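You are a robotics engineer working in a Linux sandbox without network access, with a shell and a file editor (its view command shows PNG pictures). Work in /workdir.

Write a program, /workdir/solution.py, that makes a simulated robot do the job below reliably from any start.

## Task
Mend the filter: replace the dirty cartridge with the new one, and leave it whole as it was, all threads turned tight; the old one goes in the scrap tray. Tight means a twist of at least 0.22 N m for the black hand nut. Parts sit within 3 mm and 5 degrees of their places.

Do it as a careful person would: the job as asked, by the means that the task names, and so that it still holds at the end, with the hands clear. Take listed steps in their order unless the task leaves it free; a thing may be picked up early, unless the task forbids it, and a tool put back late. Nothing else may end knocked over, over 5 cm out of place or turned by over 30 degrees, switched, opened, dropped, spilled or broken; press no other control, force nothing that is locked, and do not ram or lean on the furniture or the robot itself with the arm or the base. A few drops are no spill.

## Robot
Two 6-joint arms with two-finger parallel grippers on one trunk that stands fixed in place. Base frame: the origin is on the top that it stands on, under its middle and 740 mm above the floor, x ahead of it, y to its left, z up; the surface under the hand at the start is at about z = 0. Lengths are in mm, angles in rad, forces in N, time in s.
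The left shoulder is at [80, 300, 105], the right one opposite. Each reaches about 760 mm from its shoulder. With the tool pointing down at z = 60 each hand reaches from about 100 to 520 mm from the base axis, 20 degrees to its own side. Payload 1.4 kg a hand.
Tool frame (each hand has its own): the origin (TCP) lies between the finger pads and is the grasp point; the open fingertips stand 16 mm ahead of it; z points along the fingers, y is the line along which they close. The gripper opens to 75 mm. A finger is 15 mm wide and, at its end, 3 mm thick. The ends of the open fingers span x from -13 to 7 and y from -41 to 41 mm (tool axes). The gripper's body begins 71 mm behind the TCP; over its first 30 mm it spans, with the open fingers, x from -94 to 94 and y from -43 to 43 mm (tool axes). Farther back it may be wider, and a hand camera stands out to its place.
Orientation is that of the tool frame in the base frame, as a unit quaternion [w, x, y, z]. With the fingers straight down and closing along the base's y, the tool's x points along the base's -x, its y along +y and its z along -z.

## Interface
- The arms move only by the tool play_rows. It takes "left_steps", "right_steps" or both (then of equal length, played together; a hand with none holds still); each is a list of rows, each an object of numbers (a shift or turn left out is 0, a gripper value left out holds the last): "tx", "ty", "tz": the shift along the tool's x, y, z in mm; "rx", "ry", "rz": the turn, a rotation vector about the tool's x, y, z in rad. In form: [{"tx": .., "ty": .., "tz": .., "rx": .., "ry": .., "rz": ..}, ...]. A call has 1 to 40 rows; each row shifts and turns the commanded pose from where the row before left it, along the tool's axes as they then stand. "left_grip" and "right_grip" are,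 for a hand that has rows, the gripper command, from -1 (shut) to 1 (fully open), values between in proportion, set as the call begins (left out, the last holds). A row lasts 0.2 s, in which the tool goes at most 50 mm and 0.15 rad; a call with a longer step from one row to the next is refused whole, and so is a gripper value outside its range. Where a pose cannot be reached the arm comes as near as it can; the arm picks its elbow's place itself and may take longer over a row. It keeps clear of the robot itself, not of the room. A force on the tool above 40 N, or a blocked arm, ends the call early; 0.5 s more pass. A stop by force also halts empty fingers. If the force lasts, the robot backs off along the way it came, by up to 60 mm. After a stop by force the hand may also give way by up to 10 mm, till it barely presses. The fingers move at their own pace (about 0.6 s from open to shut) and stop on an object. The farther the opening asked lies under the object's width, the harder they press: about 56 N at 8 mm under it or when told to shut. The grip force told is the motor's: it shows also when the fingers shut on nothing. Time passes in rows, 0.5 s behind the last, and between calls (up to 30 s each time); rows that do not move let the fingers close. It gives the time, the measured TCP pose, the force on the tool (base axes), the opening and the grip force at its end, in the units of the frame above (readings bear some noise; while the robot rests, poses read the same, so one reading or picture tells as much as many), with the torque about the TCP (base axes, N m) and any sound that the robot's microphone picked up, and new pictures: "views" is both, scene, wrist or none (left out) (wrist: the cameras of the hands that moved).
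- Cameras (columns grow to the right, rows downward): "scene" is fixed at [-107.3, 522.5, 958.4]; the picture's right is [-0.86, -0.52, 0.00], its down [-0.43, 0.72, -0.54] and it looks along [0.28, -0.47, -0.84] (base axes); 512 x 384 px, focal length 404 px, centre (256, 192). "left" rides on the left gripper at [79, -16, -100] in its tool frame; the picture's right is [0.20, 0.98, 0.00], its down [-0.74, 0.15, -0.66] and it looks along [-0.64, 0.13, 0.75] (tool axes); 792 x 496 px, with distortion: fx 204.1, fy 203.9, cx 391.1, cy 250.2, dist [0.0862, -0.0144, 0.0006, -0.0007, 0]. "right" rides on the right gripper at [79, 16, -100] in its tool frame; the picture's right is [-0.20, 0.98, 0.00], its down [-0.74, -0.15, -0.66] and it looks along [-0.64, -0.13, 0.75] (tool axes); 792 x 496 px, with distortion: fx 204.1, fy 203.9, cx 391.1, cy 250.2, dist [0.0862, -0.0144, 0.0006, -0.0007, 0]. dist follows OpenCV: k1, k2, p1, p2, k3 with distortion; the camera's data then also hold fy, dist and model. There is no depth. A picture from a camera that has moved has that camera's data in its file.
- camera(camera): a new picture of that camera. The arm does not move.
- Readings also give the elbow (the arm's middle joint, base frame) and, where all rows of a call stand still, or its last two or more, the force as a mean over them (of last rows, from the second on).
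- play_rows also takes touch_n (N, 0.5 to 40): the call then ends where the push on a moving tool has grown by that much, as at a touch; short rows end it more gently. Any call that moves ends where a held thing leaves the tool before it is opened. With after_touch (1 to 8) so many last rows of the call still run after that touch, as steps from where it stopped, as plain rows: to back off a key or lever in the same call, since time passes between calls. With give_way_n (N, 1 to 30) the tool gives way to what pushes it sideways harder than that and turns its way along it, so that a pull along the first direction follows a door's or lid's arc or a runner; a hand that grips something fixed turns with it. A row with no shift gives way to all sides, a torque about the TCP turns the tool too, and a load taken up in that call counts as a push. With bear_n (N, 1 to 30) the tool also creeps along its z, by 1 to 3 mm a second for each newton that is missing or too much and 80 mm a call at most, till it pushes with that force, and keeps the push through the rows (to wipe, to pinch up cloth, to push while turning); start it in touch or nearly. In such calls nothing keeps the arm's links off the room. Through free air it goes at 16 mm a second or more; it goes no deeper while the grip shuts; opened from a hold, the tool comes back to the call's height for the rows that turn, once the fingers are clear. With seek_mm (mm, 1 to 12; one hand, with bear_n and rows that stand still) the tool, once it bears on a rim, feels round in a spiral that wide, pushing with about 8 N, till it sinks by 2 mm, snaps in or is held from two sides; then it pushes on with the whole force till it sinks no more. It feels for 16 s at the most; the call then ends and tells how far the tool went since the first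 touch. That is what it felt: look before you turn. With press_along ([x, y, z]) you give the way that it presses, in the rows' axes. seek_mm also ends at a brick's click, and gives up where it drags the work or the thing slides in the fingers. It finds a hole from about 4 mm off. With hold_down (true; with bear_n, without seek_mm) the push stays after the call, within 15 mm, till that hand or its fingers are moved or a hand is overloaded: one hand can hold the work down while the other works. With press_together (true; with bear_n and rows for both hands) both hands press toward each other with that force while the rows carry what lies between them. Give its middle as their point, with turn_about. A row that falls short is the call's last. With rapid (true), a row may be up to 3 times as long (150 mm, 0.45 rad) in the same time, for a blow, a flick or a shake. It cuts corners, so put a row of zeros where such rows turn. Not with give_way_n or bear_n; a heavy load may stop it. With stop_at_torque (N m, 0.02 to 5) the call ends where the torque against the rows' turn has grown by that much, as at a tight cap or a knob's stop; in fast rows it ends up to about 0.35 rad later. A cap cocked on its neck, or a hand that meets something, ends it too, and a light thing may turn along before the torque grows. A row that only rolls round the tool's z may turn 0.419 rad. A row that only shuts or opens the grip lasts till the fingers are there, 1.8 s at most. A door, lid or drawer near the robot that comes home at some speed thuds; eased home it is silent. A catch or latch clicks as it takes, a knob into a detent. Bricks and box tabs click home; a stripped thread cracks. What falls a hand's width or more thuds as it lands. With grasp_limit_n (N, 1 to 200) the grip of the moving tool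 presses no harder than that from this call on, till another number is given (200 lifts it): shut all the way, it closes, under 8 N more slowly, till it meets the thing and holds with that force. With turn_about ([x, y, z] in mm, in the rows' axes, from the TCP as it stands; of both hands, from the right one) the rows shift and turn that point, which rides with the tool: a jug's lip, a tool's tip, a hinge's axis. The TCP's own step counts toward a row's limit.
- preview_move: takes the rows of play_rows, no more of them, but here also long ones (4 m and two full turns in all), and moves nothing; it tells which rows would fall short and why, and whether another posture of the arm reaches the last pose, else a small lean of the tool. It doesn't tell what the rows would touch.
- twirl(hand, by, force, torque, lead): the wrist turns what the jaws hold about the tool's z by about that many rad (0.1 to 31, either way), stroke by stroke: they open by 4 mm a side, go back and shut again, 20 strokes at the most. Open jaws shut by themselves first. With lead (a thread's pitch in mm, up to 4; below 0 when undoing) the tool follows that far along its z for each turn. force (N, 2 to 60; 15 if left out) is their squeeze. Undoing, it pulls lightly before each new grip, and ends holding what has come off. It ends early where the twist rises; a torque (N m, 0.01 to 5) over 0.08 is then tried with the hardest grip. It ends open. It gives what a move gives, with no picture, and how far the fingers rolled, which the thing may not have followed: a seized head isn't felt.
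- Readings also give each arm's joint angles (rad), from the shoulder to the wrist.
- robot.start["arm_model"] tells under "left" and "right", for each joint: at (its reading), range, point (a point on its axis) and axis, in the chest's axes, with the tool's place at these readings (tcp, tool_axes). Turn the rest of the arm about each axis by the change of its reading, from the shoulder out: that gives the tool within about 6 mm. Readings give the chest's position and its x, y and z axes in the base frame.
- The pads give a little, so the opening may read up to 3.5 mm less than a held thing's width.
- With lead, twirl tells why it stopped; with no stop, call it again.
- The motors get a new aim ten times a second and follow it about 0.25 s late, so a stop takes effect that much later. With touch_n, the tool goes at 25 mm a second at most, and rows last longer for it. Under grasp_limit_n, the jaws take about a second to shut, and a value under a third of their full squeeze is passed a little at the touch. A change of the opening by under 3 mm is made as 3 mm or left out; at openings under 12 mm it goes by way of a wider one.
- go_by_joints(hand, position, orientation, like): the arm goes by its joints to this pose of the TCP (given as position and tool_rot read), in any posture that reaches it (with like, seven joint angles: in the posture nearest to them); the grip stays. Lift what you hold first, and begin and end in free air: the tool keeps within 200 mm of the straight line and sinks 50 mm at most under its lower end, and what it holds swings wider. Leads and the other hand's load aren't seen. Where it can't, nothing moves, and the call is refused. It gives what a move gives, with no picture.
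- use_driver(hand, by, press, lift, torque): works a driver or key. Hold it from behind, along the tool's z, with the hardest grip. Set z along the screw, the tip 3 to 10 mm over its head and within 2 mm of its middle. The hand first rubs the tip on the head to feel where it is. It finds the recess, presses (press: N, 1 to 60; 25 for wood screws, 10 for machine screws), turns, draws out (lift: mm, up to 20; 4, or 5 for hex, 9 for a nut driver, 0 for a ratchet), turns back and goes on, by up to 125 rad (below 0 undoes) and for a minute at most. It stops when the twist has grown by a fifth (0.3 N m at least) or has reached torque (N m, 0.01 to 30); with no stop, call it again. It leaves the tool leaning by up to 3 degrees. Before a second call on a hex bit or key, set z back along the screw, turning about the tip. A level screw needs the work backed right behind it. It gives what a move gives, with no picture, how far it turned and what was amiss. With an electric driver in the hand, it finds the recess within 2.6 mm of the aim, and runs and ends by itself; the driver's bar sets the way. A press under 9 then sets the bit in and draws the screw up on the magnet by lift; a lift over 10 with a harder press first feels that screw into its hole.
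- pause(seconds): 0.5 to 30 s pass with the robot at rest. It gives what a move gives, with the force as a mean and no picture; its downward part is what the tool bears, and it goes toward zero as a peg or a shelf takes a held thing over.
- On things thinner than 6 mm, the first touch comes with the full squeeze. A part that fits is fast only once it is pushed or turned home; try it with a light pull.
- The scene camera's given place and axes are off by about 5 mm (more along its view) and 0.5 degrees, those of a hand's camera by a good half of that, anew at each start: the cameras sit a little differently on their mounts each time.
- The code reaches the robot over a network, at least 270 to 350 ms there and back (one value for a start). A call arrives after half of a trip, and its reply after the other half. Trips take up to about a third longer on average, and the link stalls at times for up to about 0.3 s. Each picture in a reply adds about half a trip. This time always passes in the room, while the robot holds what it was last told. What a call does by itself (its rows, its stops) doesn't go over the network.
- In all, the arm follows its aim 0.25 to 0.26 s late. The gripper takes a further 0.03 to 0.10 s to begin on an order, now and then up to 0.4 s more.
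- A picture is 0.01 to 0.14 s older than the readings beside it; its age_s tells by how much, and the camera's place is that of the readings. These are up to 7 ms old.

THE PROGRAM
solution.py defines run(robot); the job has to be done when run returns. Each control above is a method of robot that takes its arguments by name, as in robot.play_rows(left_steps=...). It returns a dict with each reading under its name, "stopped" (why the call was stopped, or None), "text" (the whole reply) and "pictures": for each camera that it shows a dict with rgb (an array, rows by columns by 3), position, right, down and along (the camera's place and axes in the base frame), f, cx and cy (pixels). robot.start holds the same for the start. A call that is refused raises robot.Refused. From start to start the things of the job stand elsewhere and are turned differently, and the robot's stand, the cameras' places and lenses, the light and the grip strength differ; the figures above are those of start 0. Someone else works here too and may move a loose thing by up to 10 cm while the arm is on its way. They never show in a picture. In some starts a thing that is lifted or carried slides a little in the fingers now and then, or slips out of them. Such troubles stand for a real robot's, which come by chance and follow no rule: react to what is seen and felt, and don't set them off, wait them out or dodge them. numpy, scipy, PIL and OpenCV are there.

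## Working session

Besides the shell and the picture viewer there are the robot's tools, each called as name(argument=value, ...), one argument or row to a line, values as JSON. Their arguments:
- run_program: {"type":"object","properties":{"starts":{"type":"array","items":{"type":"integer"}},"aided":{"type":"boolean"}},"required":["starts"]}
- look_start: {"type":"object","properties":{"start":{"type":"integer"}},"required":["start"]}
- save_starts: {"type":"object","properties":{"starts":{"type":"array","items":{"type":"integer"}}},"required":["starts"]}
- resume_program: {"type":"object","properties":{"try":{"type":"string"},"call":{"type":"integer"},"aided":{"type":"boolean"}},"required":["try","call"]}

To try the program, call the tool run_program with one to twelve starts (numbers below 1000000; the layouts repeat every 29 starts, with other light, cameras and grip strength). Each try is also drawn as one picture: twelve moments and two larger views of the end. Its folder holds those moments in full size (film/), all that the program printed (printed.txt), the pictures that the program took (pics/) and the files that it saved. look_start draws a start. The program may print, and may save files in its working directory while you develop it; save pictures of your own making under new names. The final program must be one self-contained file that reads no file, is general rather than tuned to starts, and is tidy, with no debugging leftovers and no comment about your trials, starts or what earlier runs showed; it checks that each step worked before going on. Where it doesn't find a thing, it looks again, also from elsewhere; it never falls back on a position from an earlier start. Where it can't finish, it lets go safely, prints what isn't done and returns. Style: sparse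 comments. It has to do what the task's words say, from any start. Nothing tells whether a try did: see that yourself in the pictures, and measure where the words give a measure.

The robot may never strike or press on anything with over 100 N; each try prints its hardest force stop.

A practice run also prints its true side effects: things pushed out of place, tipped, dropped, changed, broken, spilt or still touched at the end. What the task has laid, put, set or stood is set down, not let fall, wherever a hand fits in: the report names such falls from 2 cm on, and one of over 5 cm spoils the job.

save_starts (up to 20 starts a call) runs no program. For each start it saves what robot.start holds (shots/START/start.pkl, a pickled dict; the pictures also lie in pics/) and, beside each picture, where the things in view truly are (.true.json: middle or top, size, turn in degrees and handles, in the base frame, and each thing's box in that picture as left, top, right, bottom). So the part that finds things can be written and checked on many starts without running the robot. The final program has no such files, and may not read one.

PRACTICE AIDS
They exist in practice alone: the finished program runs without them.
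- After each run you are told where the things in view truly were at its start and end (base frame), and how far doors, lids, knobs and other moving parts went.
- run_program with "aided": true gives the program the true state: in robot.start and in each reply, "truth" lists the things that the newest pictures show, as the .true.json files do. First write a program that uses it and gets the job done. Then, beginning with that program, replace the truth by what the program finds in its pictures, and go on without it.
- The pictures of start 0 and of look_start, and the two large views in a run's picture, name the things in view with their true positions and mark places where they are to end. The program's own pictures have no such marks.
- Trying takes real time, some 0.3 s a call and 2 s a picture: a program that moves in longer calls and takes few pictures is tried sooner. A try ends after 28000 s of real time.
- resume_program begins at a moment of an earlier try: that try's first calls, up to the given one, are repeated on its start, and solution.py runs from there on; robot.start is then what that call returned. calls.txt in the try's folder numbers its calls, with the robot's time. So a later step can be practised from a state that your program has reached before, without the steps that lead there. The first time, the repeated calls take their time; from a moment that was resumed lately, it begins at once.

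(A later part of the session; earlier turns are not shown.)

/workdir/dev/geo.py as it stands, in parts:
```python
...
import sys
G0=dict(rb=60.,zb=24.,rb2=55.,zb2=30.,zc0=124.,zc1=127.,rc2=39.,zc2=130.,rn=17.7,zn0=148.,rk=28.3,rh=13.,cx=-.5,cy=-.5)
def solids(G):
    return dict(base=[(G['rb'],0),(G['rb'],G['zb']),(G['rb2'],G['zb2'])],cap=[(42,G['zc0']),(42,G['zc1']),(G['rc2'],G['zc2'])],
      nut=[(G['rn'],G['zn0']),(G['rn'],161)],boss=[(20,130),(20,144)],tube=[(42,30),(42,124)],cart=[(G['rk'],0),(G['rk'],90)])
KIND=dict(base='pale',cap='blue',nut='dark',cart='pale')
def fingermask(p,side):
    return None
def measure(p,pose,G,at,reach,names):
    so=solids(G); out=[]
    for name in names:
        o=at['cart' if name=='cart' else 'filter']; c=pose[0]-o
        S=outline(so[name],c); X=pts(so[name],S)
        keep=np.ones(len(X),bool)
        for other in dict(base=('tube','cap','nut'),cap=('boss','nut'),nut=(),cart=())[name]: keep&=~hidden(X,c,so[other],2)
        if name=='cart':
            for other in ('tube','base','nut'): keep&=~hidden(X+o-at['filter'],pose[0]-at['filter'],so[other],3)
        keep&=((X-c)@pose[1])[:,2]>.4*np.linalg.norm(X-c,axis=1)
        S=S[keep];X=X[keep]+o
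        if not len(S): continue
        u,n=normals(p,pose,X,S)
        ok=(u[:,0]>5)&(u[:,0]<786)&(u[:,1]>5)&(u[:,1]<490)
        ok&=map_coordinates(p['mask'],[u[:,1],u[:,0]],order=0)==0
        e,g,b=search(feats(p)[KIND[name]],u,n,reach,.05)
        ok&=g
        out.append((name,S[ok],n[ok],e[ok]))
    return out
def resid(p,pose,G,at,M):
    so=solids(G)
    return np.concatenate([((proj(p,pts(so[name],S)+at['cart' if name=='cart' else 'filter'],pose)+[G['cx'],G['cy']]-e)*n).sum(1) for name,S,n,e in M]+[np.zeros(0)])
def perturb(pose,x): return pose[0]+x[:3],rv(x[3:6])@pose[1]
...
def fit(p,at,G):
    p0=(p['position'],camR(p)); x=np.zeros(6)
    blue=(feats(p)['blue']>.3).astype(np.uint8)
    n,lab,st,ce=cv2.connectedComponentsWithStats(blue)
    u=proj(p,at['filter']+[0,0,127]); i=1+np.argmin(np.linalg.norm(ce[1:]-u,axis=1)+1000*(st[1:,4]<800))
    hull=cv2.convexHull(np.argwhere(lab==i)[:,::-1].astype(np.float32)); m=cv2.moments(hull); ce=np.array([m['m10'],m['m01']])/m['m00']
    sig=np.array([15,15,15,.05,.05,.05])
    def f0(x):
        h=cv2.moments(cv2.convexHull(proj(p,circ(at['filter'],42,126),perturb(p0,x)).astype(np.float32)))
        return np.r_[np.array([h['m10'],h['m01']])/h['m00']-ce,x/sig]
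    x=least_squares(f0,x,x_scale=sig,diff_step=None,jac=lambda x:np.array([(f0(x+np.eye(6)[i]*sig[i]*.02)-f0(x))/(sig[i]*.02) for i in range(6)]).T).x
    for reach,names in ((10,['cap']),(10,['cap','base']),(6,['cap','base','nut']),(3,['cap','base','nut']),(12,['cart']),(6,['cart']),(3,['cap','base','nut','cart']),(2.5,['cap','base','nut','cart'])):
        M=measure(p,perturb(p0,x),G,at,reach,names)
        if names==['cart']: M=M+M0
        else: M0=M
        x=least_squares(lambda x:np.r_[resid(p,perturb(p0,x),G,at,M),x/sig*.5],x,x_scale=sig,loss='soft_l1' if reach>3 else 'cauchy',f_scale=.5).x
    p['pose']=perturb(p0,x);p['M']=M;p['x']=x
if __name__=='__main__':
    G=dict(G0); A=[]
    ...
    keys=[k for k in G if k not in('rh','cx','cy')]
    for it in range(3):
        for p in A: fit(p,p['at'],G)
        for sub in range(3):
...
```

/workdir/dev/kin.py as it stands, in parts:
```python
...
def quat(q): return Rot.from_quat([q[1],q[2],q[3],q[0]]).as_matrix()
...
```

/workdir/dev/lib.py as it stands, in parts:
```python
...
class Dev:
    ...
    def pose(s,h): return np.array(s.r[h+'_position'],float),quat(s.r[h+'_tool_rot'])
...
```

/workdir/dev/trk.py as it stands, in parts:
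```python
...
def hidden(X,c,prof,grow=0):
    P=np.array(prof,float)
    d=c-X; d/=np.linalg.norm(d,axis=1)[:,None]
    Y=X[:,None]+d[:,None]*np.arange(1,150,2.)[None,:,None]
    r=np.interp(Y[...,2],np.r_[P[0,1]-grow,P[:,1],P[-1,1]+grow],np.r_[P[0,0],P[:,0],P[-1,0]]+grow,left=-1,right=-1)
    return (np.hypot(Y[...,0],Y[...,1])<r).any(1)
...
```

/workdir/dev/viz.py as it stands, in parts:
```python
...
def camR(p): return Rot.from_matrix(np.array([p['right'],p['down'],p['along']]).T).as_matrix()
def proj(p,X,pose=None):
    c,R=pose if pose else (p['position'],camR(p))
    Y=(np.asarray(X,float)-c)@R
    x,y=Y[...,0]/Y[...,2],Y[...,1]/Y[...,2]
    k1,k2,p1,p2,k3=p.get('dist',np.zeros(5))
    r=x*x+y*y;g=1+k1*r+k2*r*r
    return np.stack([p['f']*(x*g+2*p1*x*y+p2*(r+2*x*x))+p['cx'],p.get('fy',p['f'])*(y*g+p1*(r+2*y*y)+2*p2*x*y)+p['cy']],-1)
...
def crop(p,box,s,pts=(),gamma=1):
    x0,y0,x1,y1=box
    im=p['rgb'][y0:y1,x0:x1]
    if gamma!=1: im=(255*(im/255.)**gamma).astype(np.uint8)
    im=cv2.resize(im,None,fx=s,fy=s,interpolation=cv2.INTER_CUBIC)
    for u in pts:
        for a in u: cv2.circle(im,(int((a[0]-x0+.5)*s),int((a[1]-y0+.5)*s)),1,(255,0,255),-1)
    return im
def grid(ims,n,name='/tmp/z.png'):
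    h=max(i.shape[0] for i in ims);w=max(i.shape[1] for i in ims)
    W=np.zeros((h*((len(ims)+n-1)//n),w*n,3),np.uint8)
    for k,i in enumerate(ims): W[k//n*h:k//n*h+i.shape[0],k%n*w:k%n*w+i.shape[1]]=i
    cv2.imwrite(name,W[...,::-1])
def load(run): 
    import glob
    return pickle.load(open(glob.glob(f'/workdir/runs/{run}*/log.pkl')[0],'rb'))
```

View /tmp/z.png

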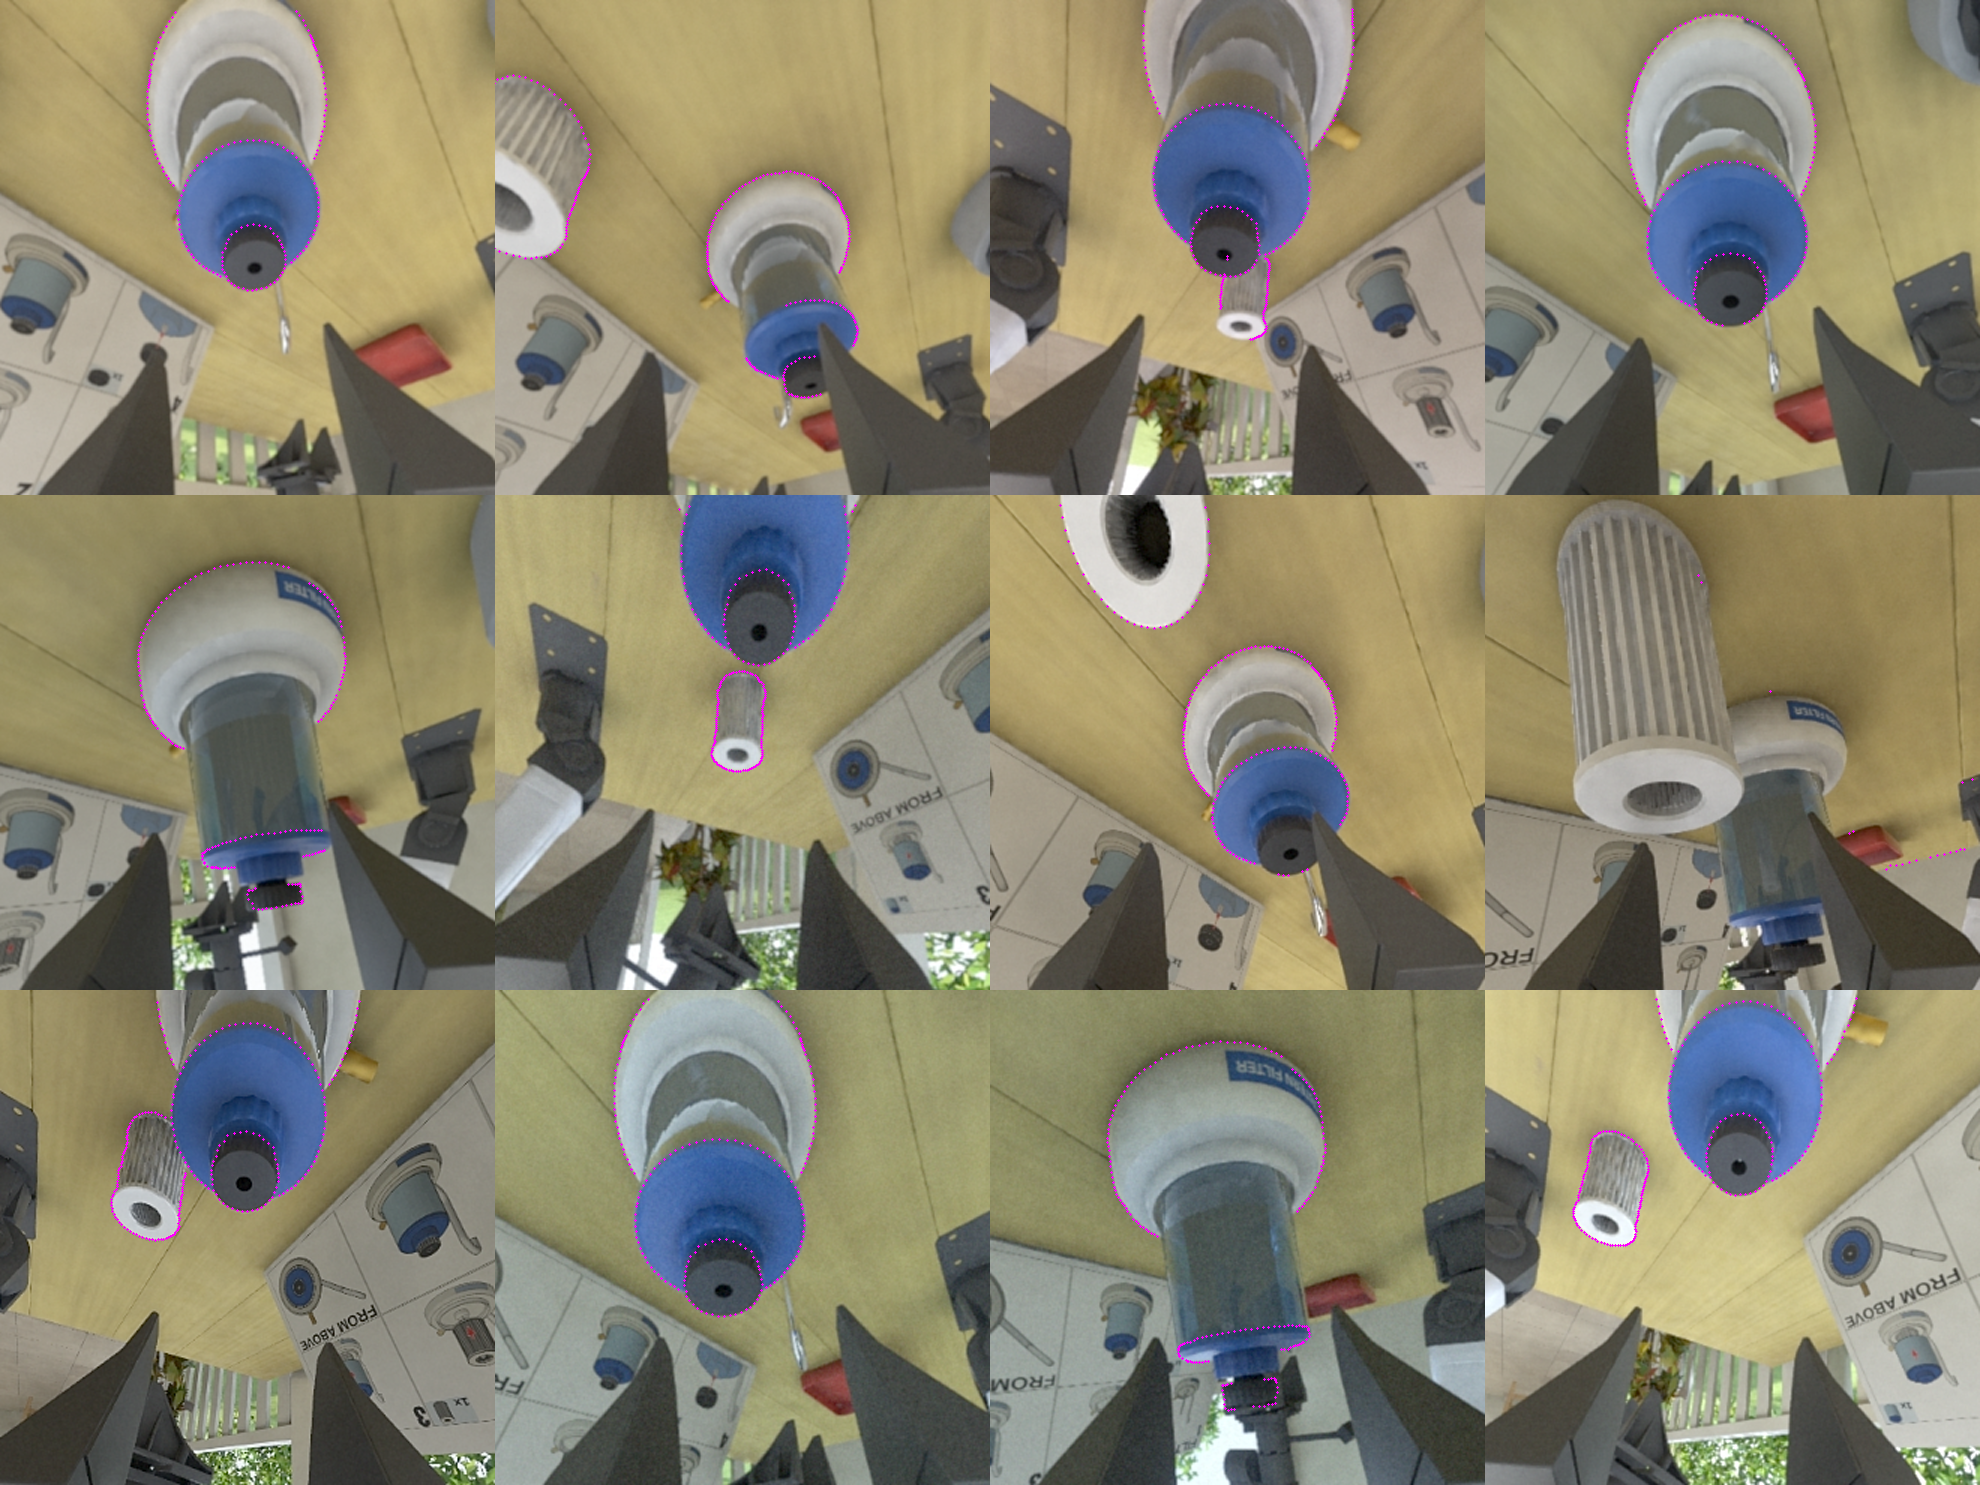

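```bash
cd /workdir/dev && python3 - <<'EOF'
import re
s=open('geo.py').read()
s=s.replace("G0=dict(rb=60.,zb=24.,rb2=55.,zb2=30.,zc0=124.,zc1=127.,rc2=39.,zc2=130.,rn=17.7,zn0=148.,rk=28.3,rh=13.,cx=-.5,cy=-.5)",
"G0=dict(rb0=63.,zb0=3.,rb=65.,zb=20.,rb2=61.,zb2=27.,zc0=121.5,zc1=125.,rc2=38.3,zc2=129.,rn=17.,zn0=148.,rk=28.3,rp=27.,zk=86.,rh=13.,cx=-.5,cy=-.5)")
s=s.replace("base=[(G['rb'],0),","base=[(G['rb0'],0),(G['rb'],G['zb0']),")
s=s.replace("cart=[(G['rk'],0),(G['rk'],90)])","cart=[(G['rp'],0),(G['rp'],90)],ctop=[(G['rk'],G['zk']),(G['rk'],90)],cbot=[(G['rk'],0),(G['rk'],90-G['zk'])])")
s=s.replace("cart='pale')","cart='pale',ctop='pale',cbot='pale')")
s=s.replace("if name=='cart' else","if name in('cart','ctop','cbot') else").replace("if name=='cart':","if name in('cart','ctop','cbot'):")
s=s.replace("nut=(),cart=())[name]: keep&=~hidden(X,c,so[other],2)","nut=(),cart=('ctop','cbot'),ctop=(),cbot=('cart','ctop'))[name]: keep&=~hidden(X,c,so[other],0 if name=='cbot' else 2)\n        if name=='ctop': keep&=~hidden(X,2*X-c,[(G['rp'],0),(G['rp'],G['zk']-1)],0) if 0 else np.array([not hidden(x[None],2*x-c,[(G['rp'],0),(G['rp'],G['zk']-1)],0)[0] for x in X])\n        if name=='cart': keep&=S[:,1]>0\n        if name in('base','cap','nut'): keep&=~hidden(X+o-at['cart'],pose[0]-at['cart'],so['cart'],5)")
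s=s.replace("(12,['cart']),(6,['cart']),(3,['cap','base','nut','cart']),(2.5,['cap','base','nut','cart'])","(12,CA),(6,CA),(3,['cap','base','nut']+CA),(2.5,['cap','base','nut']+CA)").replace("if names==['cart']","if names==CA")
s=s.replace("def fingermask","CA=['cart','ctop','cbot']\ndef fingermask")
s=s.replace("for it in range(3):\n        for p in A: fit(p,p['at'],G)","for it in range(8):\n        for p in A:\n            if it<1: fit(p,p['at'],G)\n            else: p['M']=measure(p,p['pose'],G,p['at'],2.5,['cap','base','nut']+CA)\n        if it==0: A=[p for p in A if len(resid(p,p['pose'],G,p['at'],p['M']))>120 and np.median(abs(resid(p,p['pose'],G,p['at'],p['M'])))<.5]; print(len(A))")
open('geo.py','w').write(s)
EOF
time python3 geo.py
cat > errm.py <<'EOF'
from geo import *
G,A=pickle.load(open('/tmp/geo.pkl','rb'))
for run in ('004_start5','004_start17'):
  st=load(run)[0][2]
  for side in ('right',):
    k=Kin(st,side)
    for p in A:
        if p['run']!=run or p['side']!=side: continue
        r=p['r'];q=np.array(r[side+'_joint angles'])[IDX]
        pt,Rt=np.array(r[side+'_position']),quat(r[side+'_tool_rot'])
        pf,Rf=k.fk(q)
        Rc=camR(p); dR=p['pose'][1]@Rc.T
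        tcp=p['pose'][0]+dR@(pt-p['position'])
        print(q,'fk-read',pf-pt,'| dTCP',tcp-pt,'dR(tool)',np.degrees(Rt.T@Rot.from_matrix(dR).as_rotvec()),sum(len(m[1]) for m in p['M'] if m[0] in CA))
EOF
python3 errm.py
```

```text
183
{'rb0': 62.01, 'zb0': 4.57, 'rb': 64.79, 'zb': 20.98, 'rb2': 61.05, 'zb2': 28.96, 'zc0': 122.35, 'zc1': 125.39, 'rc2': 38.31, 'zc2': 129.37, 'rn': 17.05, 'zn0': 148.74, 'rk': 28.53, 'rp': 27.55, 'zk': 84.74, 'rh': 13.0, 'cx': -0.5, 'cy': -0.5} 0.20692841849046287 0.40759775946044374
{'rb0': 61.97, 'zb0': 4.91, 'rb': 64.79, 'zb': 20.88, 'rb2': 61.12, 'zb2': 29.03, 'zc0': 122.42, 'zc1': 125.42, 'rc2': 38.31, 'zc2': 129.47, 'rn': 17.09, 'zn0': 148.85, 'rk': 28.54, 'rp': 27.59, 'zk': 84.26, 'rh': 13.0, 'cx': -0.5, 'cy': -0.5} 0.20731883156308017 0.44643619698667214
{'rb0': 61.99, 'zb0': 4.98, 'rb': 64.8, 'zb': 20.86, 'rb2': 61.18, 'zb2': 28.99, 'zc0': 122.43, 'zc1': 125.43, 'rc2': 38.3, 'zc2': 129.51, 'rn': 17.09, 'zn0': 148.88, 'rk': 28.54, 'rp': 27.6, 'zk': 84.18, 'rh': 13.0, 'cx': -0.5, 'cy': -0.5} 0.2072831505968099 0.3963448404283634
{'rb0': 61.98, 'zb0': 5.03, 'rb': 64.79, 'zb': 20.87, 'rb2': 61.18, 'zb2': 29.03, 'zc0': 122.46, 'zc1': 125.43, 'rc2': 38.24, 'zc2': 129.56, 'rn': 17.1, 'zn0': 148.89, 'rk': 28.54, 'rp': 27.6, 'zk': 84.18, 'rh': 13.0, 'cx': -0.5, 'cy': -0.5} 0.20694592779936255 0.3753326787368054
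{'rb0': 61.99, 'zb0': 5.05, 'rb': 64.79, 'zb': 20.87, 'rb2': 61.17, 'zb2': 29.08, 'zc0': 122.46, 'zc1': 125.43, 'rc2': 38.2, 'zc2': 129.61, 'rn': 17.1, 'zn0': 148.9, 'rk': 28.54, 'rp': 27.6, 'zk': 84.16, 'rh': 13.0, 'cx': -0.5, 'cy': -0.5} 0.20635850652734805 0.37793438423937187
{'rb0': 61.99, 'zb0': 5.05, 'rb': 64.79, 'zb': 20.88, 'rb2': 61.16, 'zb2': 29.1, 'zc0': 122.46, 'zc1': 125.43, 'rc2': 38.19, 'zc2': 129.62, 'rn': 17.1, 'zn0': 148.9, 'rk': 28.54, 'rp': 27.6, 'zk': 84.18, 'rh': 13.0, 'cx': -0.5, 'cy': -0.5} 0.2062297412253548 0.38411187201113794
{'rb0': 61.98, 'zb0': 5.05, 'rb': 64.79, 'zb': 20.88, 'rb2': 61.15, 'zb2': 29.13, 'zc0': 122.46, 'zc1': 125.43, 'rc2': 38.17, 'zc2': 129.63, 'rn': 17.1, 'zn0': 148.9, 'rk': 28.54, 'rp': 27.6, 'zk': 84.18, 'rh': 13.0, 'cx': -0.5, 'cy': -0.5} 0.20633831126681923 0.3810558006216572
{'rb0': 61.99, 'zb0': 5.04, 'rb': 64.79, 'zb': 20.89, 'rb2': 61.18, 'zb2': 29.09, 'zc0': 122.46, 'zc1': 125.43, 'rc2': 38.16, 'zc2': 129.64, 'rn': 17.1, 'zn0': 148.9, 'rk': 28.54, 'rp': 27.6, 'zk': 84.18, 'rh': 13.0, 'cx': -0.5, 'cy': -0.5} 0.20623945554084755 0.37935146387430096
[1.2  0.01 1.37 1.33 1.58 0.01] fk-read [ 0.21 -0.4   0.06] | dTCP [ 4.19 -2.38  3.  ] dR(tool) [ 0.83  0.83 -0.15] 0
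[1.2  0.11 1.4  1.37 1.57 0.  ] fk-read [ 0.15 -0.96 -0.52] | dTCP [ 3.3  -1.42  2.98] dR(tool) [ 1.33  0.63 -0.29] 0
[1.1  0.08 1.46 1.34 1.55 0.6 ] fk-read [ 0.04 -0.14  0.24] | dTCP [ 5.54 -3.45  1.24] dR(tool) [ 1.86 -0.46  1.7 ] 114
[ 1.04 -0.02  1.59  1.32  1.54  1.24] fk-read [ 0.29 -0.28  0.19] | dTCP [ 6.42 -6.61 -0.16] dR(tool) [ 1.15 -1.46  1.81] 79
[1.2  0.11 1.41 1.36 1.57 0.01] fk-read [-0.04 -0.23  0.39] | dTCP [ 4.53 -1.65  2.45] dR(tool) [ 1.21  0.73 -0.19] 0
[ 1.29  0.08  1.46  1.35  1.59 -0.61] fk-read [0.02 0.17 0.54] | dTCP [ 1.74 -1.99  2.77] dR(tool) [ 0.69  1.24 -0.34] 0
[ 1.36 -0.01  1.58  1.32  1.61 -1.24] fk-read [-0.14 -0.08  0.02] | dTCP [ 0.39 -4.56  2.48] dR(tool) [ 0.04  1.08 -0.41] 0
[ 1.2   0.11  1.41  1.35  1.57 -0.01] fk-read [-0.51 -0.27  0.07] | dTCP [ 3.25 -1.25  2.73] dR(tool) [ 1.35  0.69 -0.34] 0
[ 1.2   0.13  1.39  1.41  1.43 -0.58] fk-read [-0.04 -0.5  -0.14] | dTCP [ 2.34 -1.89  2.86] dR(tool) [ 0.78  1.67 -0.19] 0
[1.2  0.13 1.4  1.4  1.72 0.58] fk-read [-0.08 -0.59 -0.48] | dTCP [ 6.61 -3.08  2.36] dR(tool) [ 1.69 -0.25  1.91] 112
[ 1.2  -0.13  1.71  1.05  1.57  0.01] fk-read [-0.22 -0.35 -0.2 ] | dTCP [ 3.76 -1.89  2.3 ] dR(tool) [0.62 1.17 0.06] 0
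[ 1.2  -0.1   1.54  1.17  1.57  0.01] fk-read [ 0.22 -0.46 -0.14] | dTCP [ 3.66 -2.12  2.65] dR(tool) [1.32 1.04 1.35] 0
[ 1.2  -0.03  1.3   1.34  1.57  0.  ] fk-read [ 0.15 -0.58 -0.08] | dTCP [ 3.08 -2.37  3.23] dR(tool) [ 0.59  0.88 -0.01] 0
[ 1.2  -0.17  1.43  1.44  1.57  0.  ] fk-read [ 0.19 -0.43 -0.47] | dTCP [ 3.67 -2.48  2.56] dR(tool) [1.73 0.71 1.82] 29
[ 1.4  -0.13  1.5   1.42  1.57  0.  ] fk-read [ 0.38 -0.48 -0.29] | dTCP [ 4.58 -1.86  2.03] dR(tool) [1.67 0.7  1.87] 34
[ 1.01 -0.13  1.52  1.41  1.57  0.  ] fk-read [ 0.12 -0.8  -0.05] | dTCP [ 3.6  -2.38  2.3 ] dR(tool) [1.77 0.71 1.84] 64
[ 0.97 -0.15  1.66  1.33  1.4  -0.5 ] fk-read [0.22 0.11 0.2 ] | dTCP [ 1.84 -2.21  2.36] dR(tool) [1.49 1.59 2.  ] 22
[ 1.43 -0.15  1.66  1.33  1.74  0.5 ] fk-read [-0.13 -0.17  0.38] | dTCP [ 6.26 -2.31  2.37] dR(tool) [ 1.59 -0.18  1.78] 116
[ 1.2  -0.01  1.62  1.44  1.58  0.01] fk-read [ 0.38 -0.39 -0.03] | dTCP [ 5.04 -1.64  2.  ] dR(tool) [1.8  0.49 1.83] 113
[ 1.2  -0.66  2.22  0.8   1.57  0.  ] fk-read [-0.5  -0.29 -0.32] | dTCP [ 4.54 -3.26  1.45] dR(tool) [1.55 0.93 2.09] 33
[ 1.2  -0.69  2.39  0.67  1.57  0.  ] fk-read [ 0.17 -0.25 -0.09] | dTCP [ 5.26 -3.9   1.69] dR(tool) [1.18 0.76 1.85] 37
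[ 1.2  -0.41  2.05  0.72  1.57 -0.  ] fk-read [ 0.52 -0.56 -0.35] | dTCP [ 4.46 -3.03  2.22] dR(tool) [0.01 1.04 0.47] 0
[1.2  0.19 1.34 1.44 1.57 0.  ] fk-read [ 0.05 -0.05  0.16] | dTCP [ 4.7  -1.42  2.72] dR(tool) [ 1.47  0.59 -0.2 ] 0
[1.2  0.01 1.36 1.34 1.57 0.  ] fk-read [-0.27 -0.5   0.14] | dTCP [ 4.36 -2.33  2.78] dR(tool) [ 0.76  0.91 -0.07] 0
[1.13 0.05 1.31 1.35 1.58 0.01] fk-read [-0.08  0.2   0.03] | dTCP [-0.63  7.92 -1.03] dR(tool) [ 1.08 -1.55  0.36] 0
[1.13 0.16 1.33 1.38 1.57 0.  ] fk-read [-0.35 -0.28 -0.28] | dTCP [-1.61  7.83 -2.8 ] dR(tool) [ 1.02 -1.72 -0.49] 0
[1.04 0.12 1.42 1.35 1.55 0.61] fk-read [ 0.13  0.1  -0.45] | dTCP [-2.96  4.1  -4.36] dR(tool) [-1.32 -1.19 -5.83] 12
[0.98 0.03 1.54 1.31 1.54 1.25] fk-read [ 0.36 -0.01  0.04] | dTCP [-5.75  3.02 -3.99] dR(tool) [-1.58 -1.96  0.27] 115
[1.13 0.16 1.36 1.36 1.57 0.01] fk-read [-0.22 -0.03  0.37] | dTCP [-0.17  7.   -2.86] dR(tool) [ 0.84 -1.72 -0.52] 0
[ 1.22  0.13  1.41  1.35  1.59 -0.61] fk-read [-0.08 -0.13 -0.3 ] | dTCP [-1.44 10.7  -1.54] dR(tool) [ 1.74 -0.82 -0.42] 0
[ 1.28  0.03  1.54  1.31  1.61 -1.24] fk-read [0.23 0.19 0.23] | dTCP [-4.09 12.6   0.06] dR(tool) [ 1.9   0.29 -0.19] 0
[ 1.13  0.16  1.36  1.36  1.57 -0.01] fk-read [0.22 0.   0.22] | dTCP [-0.77  7.23 -2.86] dR(tool) [ 1.07 -1.69 -0.36] 0
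[ 1.13  0.17  1.34  1.4   1.43 -0.58] fk-read [ 0.26 -0.24 -0.1 ] | dTCP [-1.39 10.36 -2.5 ] dR(tool) [ 1.85 -0.7  -0.71] 0
[1.13 0.18 1.33 1.41 1.72 0.58] fk-read [0.32 0.14 0.59] | dTCP [-1.77  4.77 -3.58] dR(tool) [-0.11 -1.97  0.7 ] 12
[ 1.13 -0.09  1.67  1.04  1.57  0.01] fk-read [-0.07 -0.01  0.09] | dTCP [-0.89  7.92 -0.98] dR(tool) [ 2.48 -1.36  2.73] 0
[ 1.13 -0.05  1.49  1.17  1.57  0.01] fk-read [ 0.07 -0.12  0.12] | dTCP [ 0.28  7.82 -0.36] dR(tool) [ 3.63 -1.37  4.74] 0
[ 1.14 -0.13  1.4   1.43  1.57 -0.  ] fk-read [-0.42 -0.3  -0.3 ] | dTCP [ 0.55  7.14 -0.32] dR(tool) [ 0.65 -1.75 -0.67] 0
[ 1.32 -0.09  1.48  1.41  1.57  0.  ] fk-read [-0.12  0.02  0.22] | dTCP [-1.4   7.39 -2.22] dR(tool) [ 0.75 -1.62 -0.83] 0
[ 0.94 -0.09  1.48  1.4   1.57 -0.  ] fk-read [ 0.   -0.14  0.49] | dTCP [ 1.35  5.71 -0.82] dR(tool) [ 0.88 -1.93 -0.33] 0
[ 0.92 -0.11  1.62  1.32  1.4  -0.5 ] fk-read [-0.01  0.49 -0.01] | dTCP [ 2.23  7.85 -1.53] dR(tool) [ 1.64 -1.01 -0.65] 0
[ 1.35 -0.12  1.63  1.32  1.74  0.5 ] fk-read [ 0.07 -0.2   0.46] | dTCP [-2.    6.12 -2.97] dR(tool) [ 0.04 -1.93  0.69] 51
[1.13 0.04 1.59 1.43 1.57 0.01] fk-read [-0.45 -0.06 -0.16] | dTCP [-0.05  6.55 -4.38] dR(tool) [ 1.41 -1.88  0.58] 35
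[ 1.13 -0.61  2.2   0.77  1.56  0.  ] fk-read [ 0.15 -0.13 -0.35] | dTCP [-0.34  6.06  1.85] dR(tool) [ 1.2  -1.5   0.79] 0
[ 1.12 -0.64  2.38  0.63  1.56 -0.  ] fk-read [-0.38  0.03  0.03] | dTCP [-0.77  5.55  2.06] dR(tool) [ 0.8  -1.53  0.15] 13
[ 1.13  0.24  1.28  1.44  1.58 -0.01] fk-read [-0.02  0.15  0.01] | dTCP [-1.46  7.41 -3.5 ] dR(tool) [ 1.15 -1.85 -0.68] 0
[ 1.13  0.07  1.3   1.35  1.57 -0.  ] fk-read [-0.28  0.01  0.26] | dTCP [-0.35  8.   -1.4 ] dR(tool) [ 0.74 -1.39 -0.38] 0
real	1m33.995s
user	1m29.648s
sys	0m1.343s
```

```bash
cd /workdir/dev && cat > errm.py <<'EOF'
from geo import *
G,A=pickle.load(open('/tmp/geo.pkl','rb'))
def grav(k,q):
    p,R,P,Ax=k.fk(q,True)
    ms=[(1.2,(P[1]+P[2])/2,1),(.9,(P[2]+P[3])/2,2),(.45,(P[3]+P[4])/2,3),(.35,P[5],4),(.7,P[5]+R[:,2]*45,5),(.1,p+R@[79,0,-100],5)]
    return np.array([sum(Ax[j]@np.cross((c-P[j])/1000,[0,0,-9.81*m]) for m,c,l in ms if l>=j) for j in range(6)])
groups={}
for p in A: groups.setdefault((p['run'],p['side']),[]).append(p)
for (run,side),V in groups.items():
    L=load(run); k=Kin(L[0][2],side)
    qs=[(r['time'],np.array(r[side+'_joint angles'])[IDX]) for n,_,r in L]
    for p in V:
        r=p['r']; p['q']=np.array(r[side+'_joint angles'])[IDX]; p['k']=k; p['g']=grav(k,p['q'])
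        i=[t for t,_ in qs].index(r['time']); d=np.zeros(6)
        for j in range(1,i+1): d=np.clip(d+(qs[j][1]-qs[j-1][1])/.01,-1,1)
        p['dir']=d
        res=resid(p,p['pose'],G,p['at'],p['M']); w=1/(1+(res/.5)**2)
        J=np.array([(resid(p,perturb(p['pose'],np.eye(6)[i]*1e-4),G,p['at'],p['M'])-res)/1e-4 for i in range(6)]).T
        H=J.T@(J*w[:,None])/.3**2*12/len(res)*2
        e,U=np.linalg.eigh(H); p['W']=(U*np.sqrt(np.maximum(e,0))).T
        p['f0']=k.fk(p['q']); p['Rc']=camR(p)
        p['pt']=np.array(r[side+'_position'])
def pred(p,x,gl):
    dq=x[:6]+gl[:6]*p['g']+gl[6:12]*np.tanh(p['g']/.1)+gl[12:18]*p['dir']
    a,B=p['k'].fk(p['q']+dq); a0,B0=p['f0']; dR=B@B0.T
    c=a+dR@(p['position']-a0)+B@x[6:9]
    return c+x[12:15],dR@p['Rc']@rv(x[9:12])
def res1(p,x,gl):
    c,R=pred(p,x,gl); return p['W']@np.r_[c-p['pose'][0],Rot.from_matrix(R@p['pose'][1].T).as_rotvec()]
sig=np.r_[[.04]*6,[3]*3,[.006]*3,[.3]*3]
def solve(use,pr=False):
    keys=list(groups); X=np.zeros((len(keys),15)); gl=np.zeros(18); sg=np.where(use,.02,1e-7)
    for it in range(4):
        n=15*len(keys)+18; H=np.diag(1/np.r_[np.tile(sig,len(keys)),sg]**2); b=H@np.r_[X.ravel(),gl]; chi=[]
        for i,key in enumerate(keys):
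            for p in groups[key]:
                r=res1(p,X[i],gl); 
                if 'J' not in p or it==1: p['J']=np.array([(res1(p,X[i]+np.eye(15)[j]*1e-4,gl)-r)/1e-4 for j in range(15)]+[(res1(p,X[i],gl+np.eye(18)[j]*1e-4)-r)/1e-4 for j in range(18)]).T
                J=p['J']; w=1/(1+r@r/60); chi.append(r@r)
                ix=np.r_[15*i:15*i+15,n-18:n]; H[np.ix_(ix,ix)]+=w*J.T@J; b[ix]+=w*J.T@r
        dx=-np.linalg.solve(H,b); X+=dx[:-18].reshape(X.shape); gl+=dx[-18:]
    E=[]
    for i,key in enumerate(keys):
        for p in groups[key]:
            c,R=pred(p,X[i],gl); nut=p['at']['filter']+[0,0,155]
            E.append(np.r_[c+R@p['pose'][1].T@(nut-p['pose'][0])-nut,np.degrees((R@p['pose'][1].T)[:2,2])])
    print('chi',np.median(chi).round(1),'rms',np.median(np.abs(E),0)*1.48,'90%',np.percentile(np.abs(E),90,axis=0),'\n  gl',np.degrees(gl).reshape(3,6).round(2).tolist())
    if pr:
        for i,key in enumerate(keys): print(key,np.degrees(X[i,:6]),X[i,6:9],np.degrees(X[i,9:12]))
if __name__=='__main__':
    print(A[0]['g'],A[5]['g'],A[19]['g'])
    solve(np.zeros(18,bool),True)
    solve(np.arange(18)<6)
    solve(np.arange(18)>=12)
    solve(np.ones(18,bool),True)
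EOF
time python3 errm.py
```

```text
[ 0.    3.63  5.24  0.7  -0.    0.  ] [ 0.    4.21  5.3   0.42 -0.08  0.02] [ 0.   -0.41  5.81  1.19 -0.01  0.  ]
chi 80.2 rms [0.69 0.44 0.51 0.24 0.2 ] 90% [1.26 1.1  1.3  0.43 0.44] 
  gl [[0.0, -0.0, 0.0, 0.0, -0.0, 0.0], [0.0, 0.0, 0.0, 0.0, -0.0, 0.0], [-0.0, -0.0, 0.0, -0.0, 0.0, -0.0]]
('004_start0', 'right') [-1.16  0.89 -0.07  3.81  0.36  0.03] [3.64 0.38 1.52] [0.23 0.49 0.38]
('004_start0', 'left') [-0.92  0.9   0.01  1.81 -0.71 -1.79] [ 2.8   1.94 -4.43] [ 0.01 -0.17 -0.06]
('004_start5', 'right') [ 0.28 -0.28  0.27  0.57  1.76  2.02] [-4.91 -0.55 -2.92] [ 0.21 -0.16  0.07]
('004_start5', 'left') [ 1.24 -0.04  0.25 -2.43  1.67 -3.26] [ 3.43  0.17 -7.95] [ 0.03 -0.28 -0.12]
('004_start10', 'right') [-4.46  3.28 -0.42  7.55 -0.29 -5.43] [ 4.06 -6.46 -9.05] [0.97 1.87 1.76]
('004_start10', 'left') [-0.2   0.7   0.37  0.96  0.88 -2.74] [ 2.28 -2.25 -1.7 ] [0.17 0.1  0.24]
('004_start17', 'right') [ 1.29  0.03  0.41 -2.13  0.92  1.07] [-0.23 -3.53  1.6 ] [-0.11 -0.43 -0.26]
('004_start17', 'left') [ 0.15  0.42  0.05  0.27  0.95 -0.39] [ 4.19 -0.06 -5.39] [-0.22  0.17 -0.11]
chi 74.5 rms [0.72 0.45 0.5  0.2  0.16] 90% [1.21 0.97 1.32 0.51 0.43] 
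  gl [[0.0, 0.02, 0.05, 0.19, 0.05, 1.25], [0.0, 0.0, -0.0, 0.0, -0.0, 0.0], [-0.0, -0.0, 0.0, -0.0, 0.0, 0.0]]
chi 62.1 rms [0.65 0.45 0.47 0.21 0.19] 90% [1.22 1.17 1.24 0.46 0.39] 
  gl [[0.0, -0.0, 0.0, 0.0, 0.0, -0.0], [0.0, 0.0, 0.0, 0.0, 0.0, -0.0], [-0.06, -0.04, -0.01, -0.01, -0.02, -0.0]]
chi 63.2 rms [0.68 0.47 0.48 0.2  0.15] 90% [1.24 1.05 1.15 0.44 0.37] 
  gl [[0.0, 0.02, 0.06, 0.19, 0.4, -0.01], [0.0, 0.23, -0.25, 0.09, 0.0, -0.09], [-0.07, -0.04, -0.0, -0.0, -0.02, -0.01]]
('004_start0', 'right') [-1.06  0.53 -0.28  3.83  0.41  0.16] [3.46 0.08 3.01] [0.28 0.52 0.38]
('004_start0', 'left') [-0.82  0.47 -0.23  1.8  -0.64 -1.7 ] [ 2.3   2.06 -3.06] [ 0.09 -0.19 -0.09]
('004_start5', 'right') [ 0.27 -0.59  0.07  0.5   1.79  2.03] [-4.96 -0.71 -1.17] [ 0.23 -0.14  0.09]
('004_start5', 'left') [ 1.31 -0.39 -0.02 -2.45  1.75 -3.23] [ 3.18  0.41 -6.27] [ 0.09 -0.3  -0.14]
('004_start10', 'right') [-5.22  2.66 -0.56  7.55 -0.85 -6.34] [ 3.57 -3.57 -7.3 ] [0.89 1.57 1.36]
('004_start10', 'left') [-0.08  0.42  0.06  0.93  0.96 -2.53] [ 2.43 -1.77 -0.21] [0.21 0.   0.31]
('004_start17', 'right') [ 1.35 -0.3   0.16 -2.18  1.01  1.15] [-0.47 -3.91  2.98] [-0.02 -0.41 -0.2 ]
('004_start17', 'left') [ 0.19  0.1  -0.21  0.19  0.99 -0.39] [ 3.91 -0.12 -3.86] [-0.16  0.18 -0.12]
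real	0m7.115s
user	0m5.995s
sys	0m0.203s
```

```bash
cd /workdir/dev
python3 -c "
from viz import *
L=load('004_start10')
ims=[]
for side in ('right','left'):
    P=[r['pictures'][side] for n,k,r in L[1:] if side in r.get('pictures',{})]
    p=dict(P[0]); p['rgb']=np.median([x['rgb'] for x in P],0).astype(np.uint8)
    im=crop(p,(190,190,600,420),4,[],.55)
    for x in range(200,600,20): cv2.putText(im,str(x),((x-190)*4-12,14),0,.45,(255,0,0),1); cv2.line(im,((x-190)*4+2,16),((x-190)*4+2,24),(255,0,0))
    for y in range(200,420,20): cv2.putText(im,str(y),(0,(y-190)*4+6),0,.45,(255,0,0),1)
    ims.append(im)
grid(ims,1)
"
```

```text
(no output)
```

View /tmp/z.png

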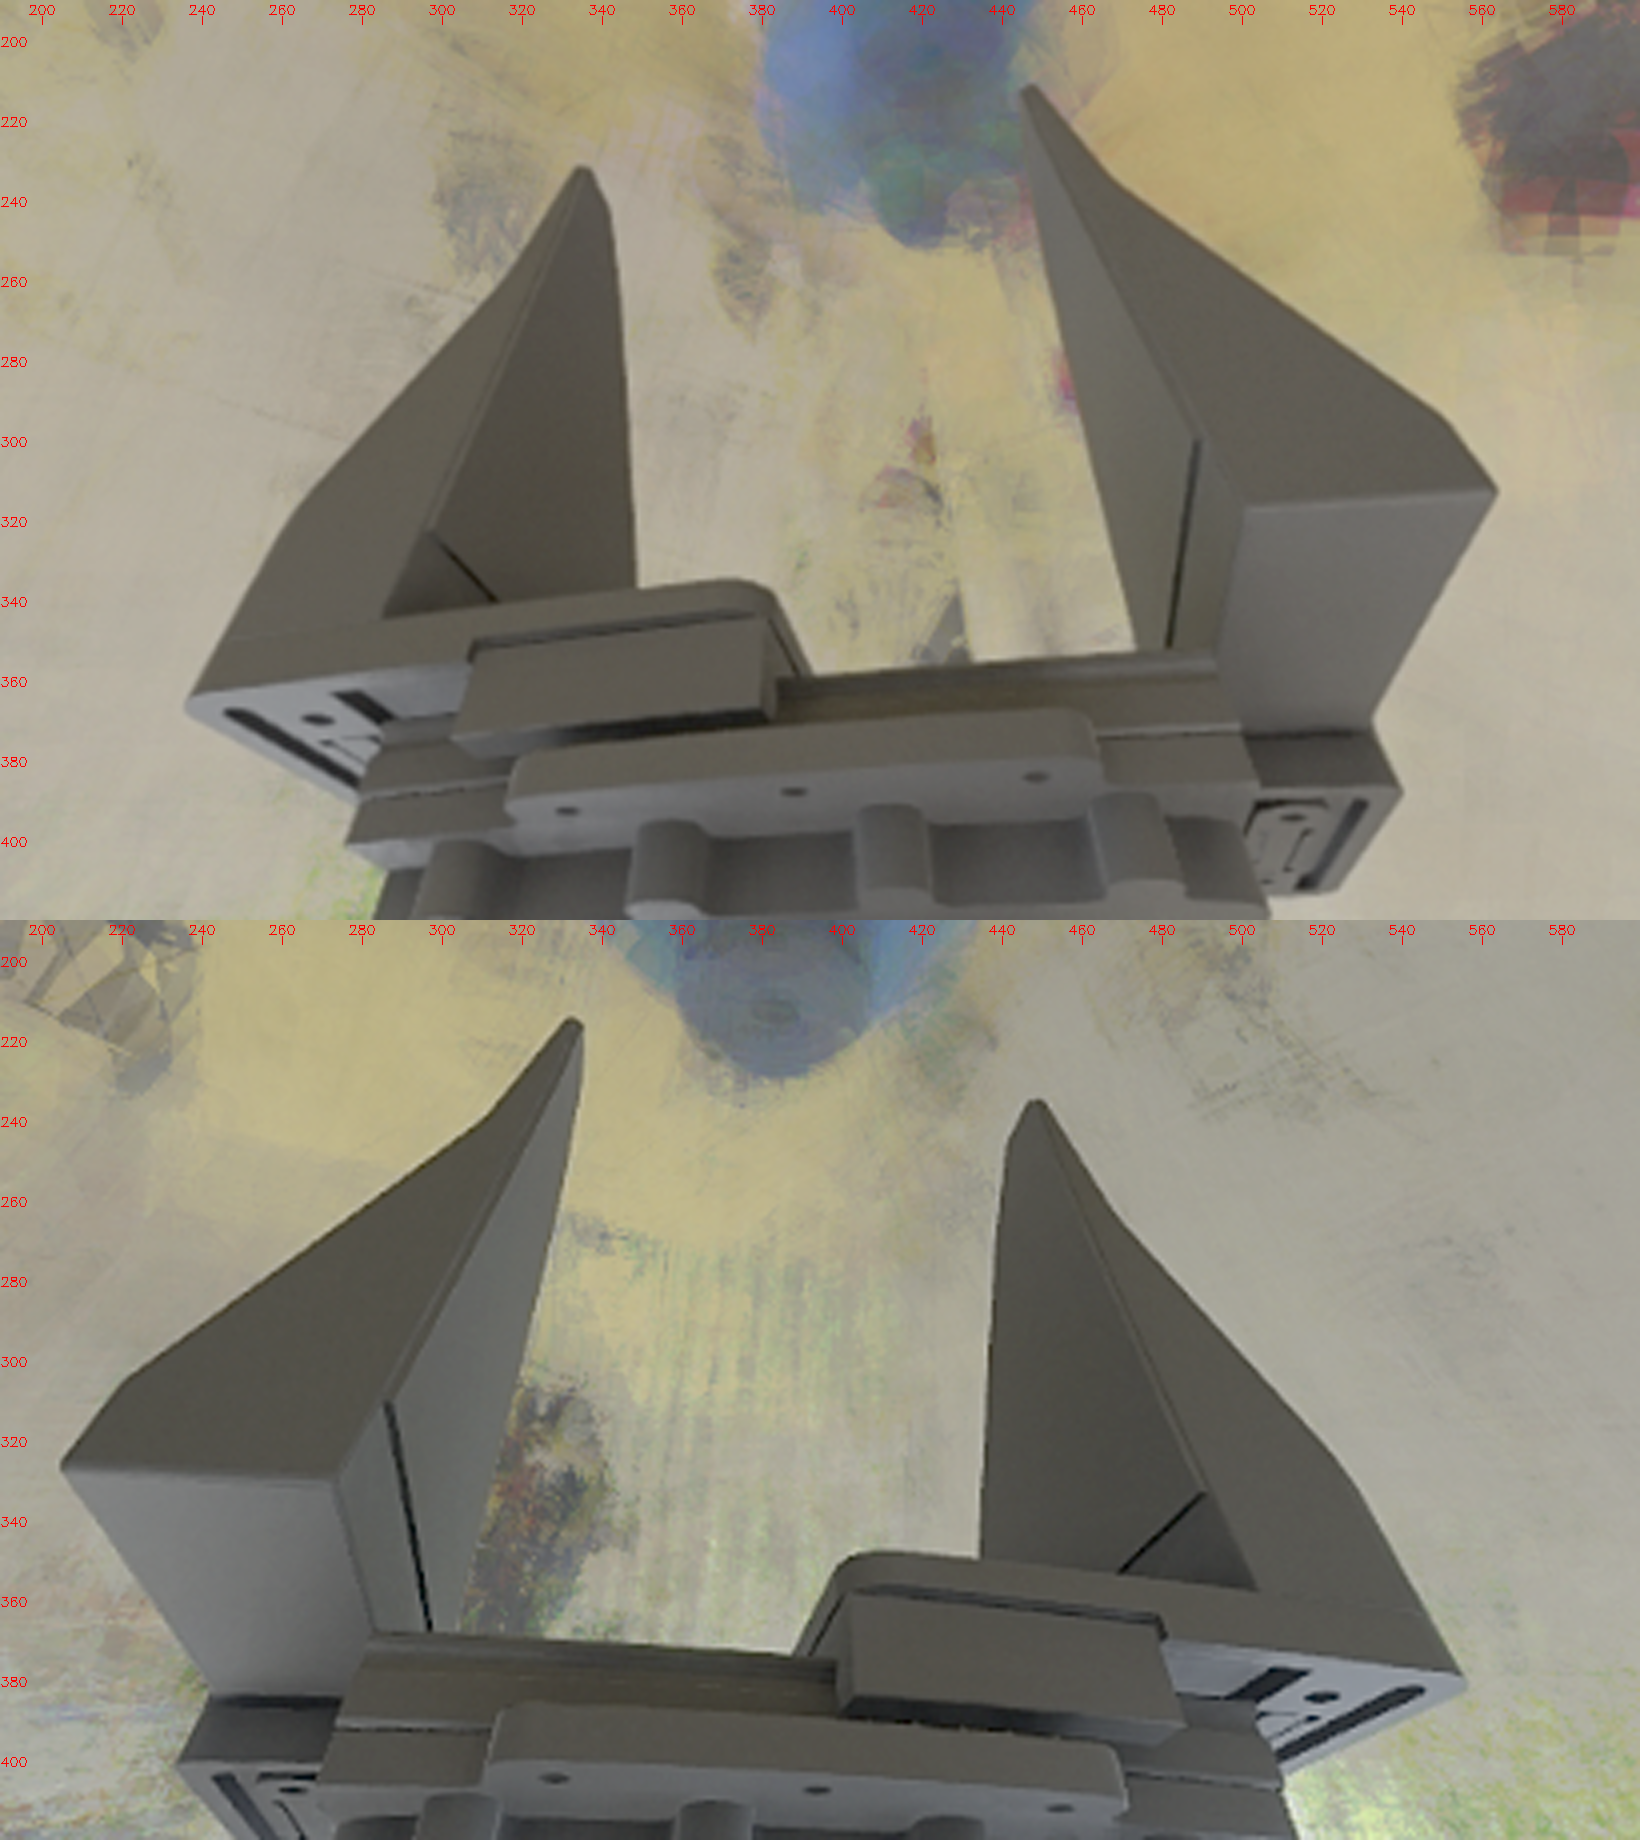

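```bash
cd /workdir/dev && cat > fing.py <<'EOF'
from trk import *
L=load('004_start10'); r=L[0][2]; p=r['pictures']['left']
Rt=quat(r['left_tool_rot']); c=Rt.T@(p['position']-r['left_position']); R=Rt.T@camR(p)
print(c,R)
pose=(c+[2.43,-1.77,-.21],R@rv(np.radians([.21,0,.31])))
pairs=dict(farhigh=((304,368.5),None),kink=((335,227),(441.3,246.5)),tipin=((335.3,216.5),(447,234.8)),tipout=((332,214),(450.8,235)),knee=((311.3,238.3),(469,264.5)),high=((221.5,304.5),(524.5,325)),fin=((273.3,329.5),None),pad=((286.3,310),(491,333)),far2=(None,(434.3,348.3)))
for k,(a,b) in pairs.items():
    def f(x):
        o=[]
        if a: o+=list(proj(p,x*[1,-1,1],pose)-.5-a)
        if b: o+=list(proj(p,x,pose)-.5-b)
        if not(a and b): o.append(x[1]-37.5)
        return o
    s=least_squares(f,[0,38,0.]); print(k,s.x,s.fun)
EOF
python3 fing.py
```

```text
[  78.66  -15.88 -100.28] [[ 0.2  -0.74 -0.64]
 [ 0.98  0.15  0.13]
 [-0.   -0.65  0.76]]
farhigh [-41.35  37.5  -57.91] [-0.  0.  0.]
kink [-4.61 38.26 14.95] [-0.2   1.26  0.21 -1.36]
tipin [ 6.06 37.82 13.21] [ 0.02 -0.11 -0.02  0.12]
tipout [ 7.67 39.73 12.16] [-0.1   0.55  0.1  -0.6 ]
knee [  6.84  45.07 -13.74] [-0.19  1.3   0.21 -1.44]
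high [-11.    74.99 -42.24] [ 0.38 -4.95 -0.81  6.01]
fin [ 23.44  37.5  -71.61] [-0.  0.  0.]
pad [  4.96  42.48 -54.91] [-0.06  0.81  0.12 -0.92]
far2 [-47.02  37.5  -39.9 ] [0. 0. 0.]
```

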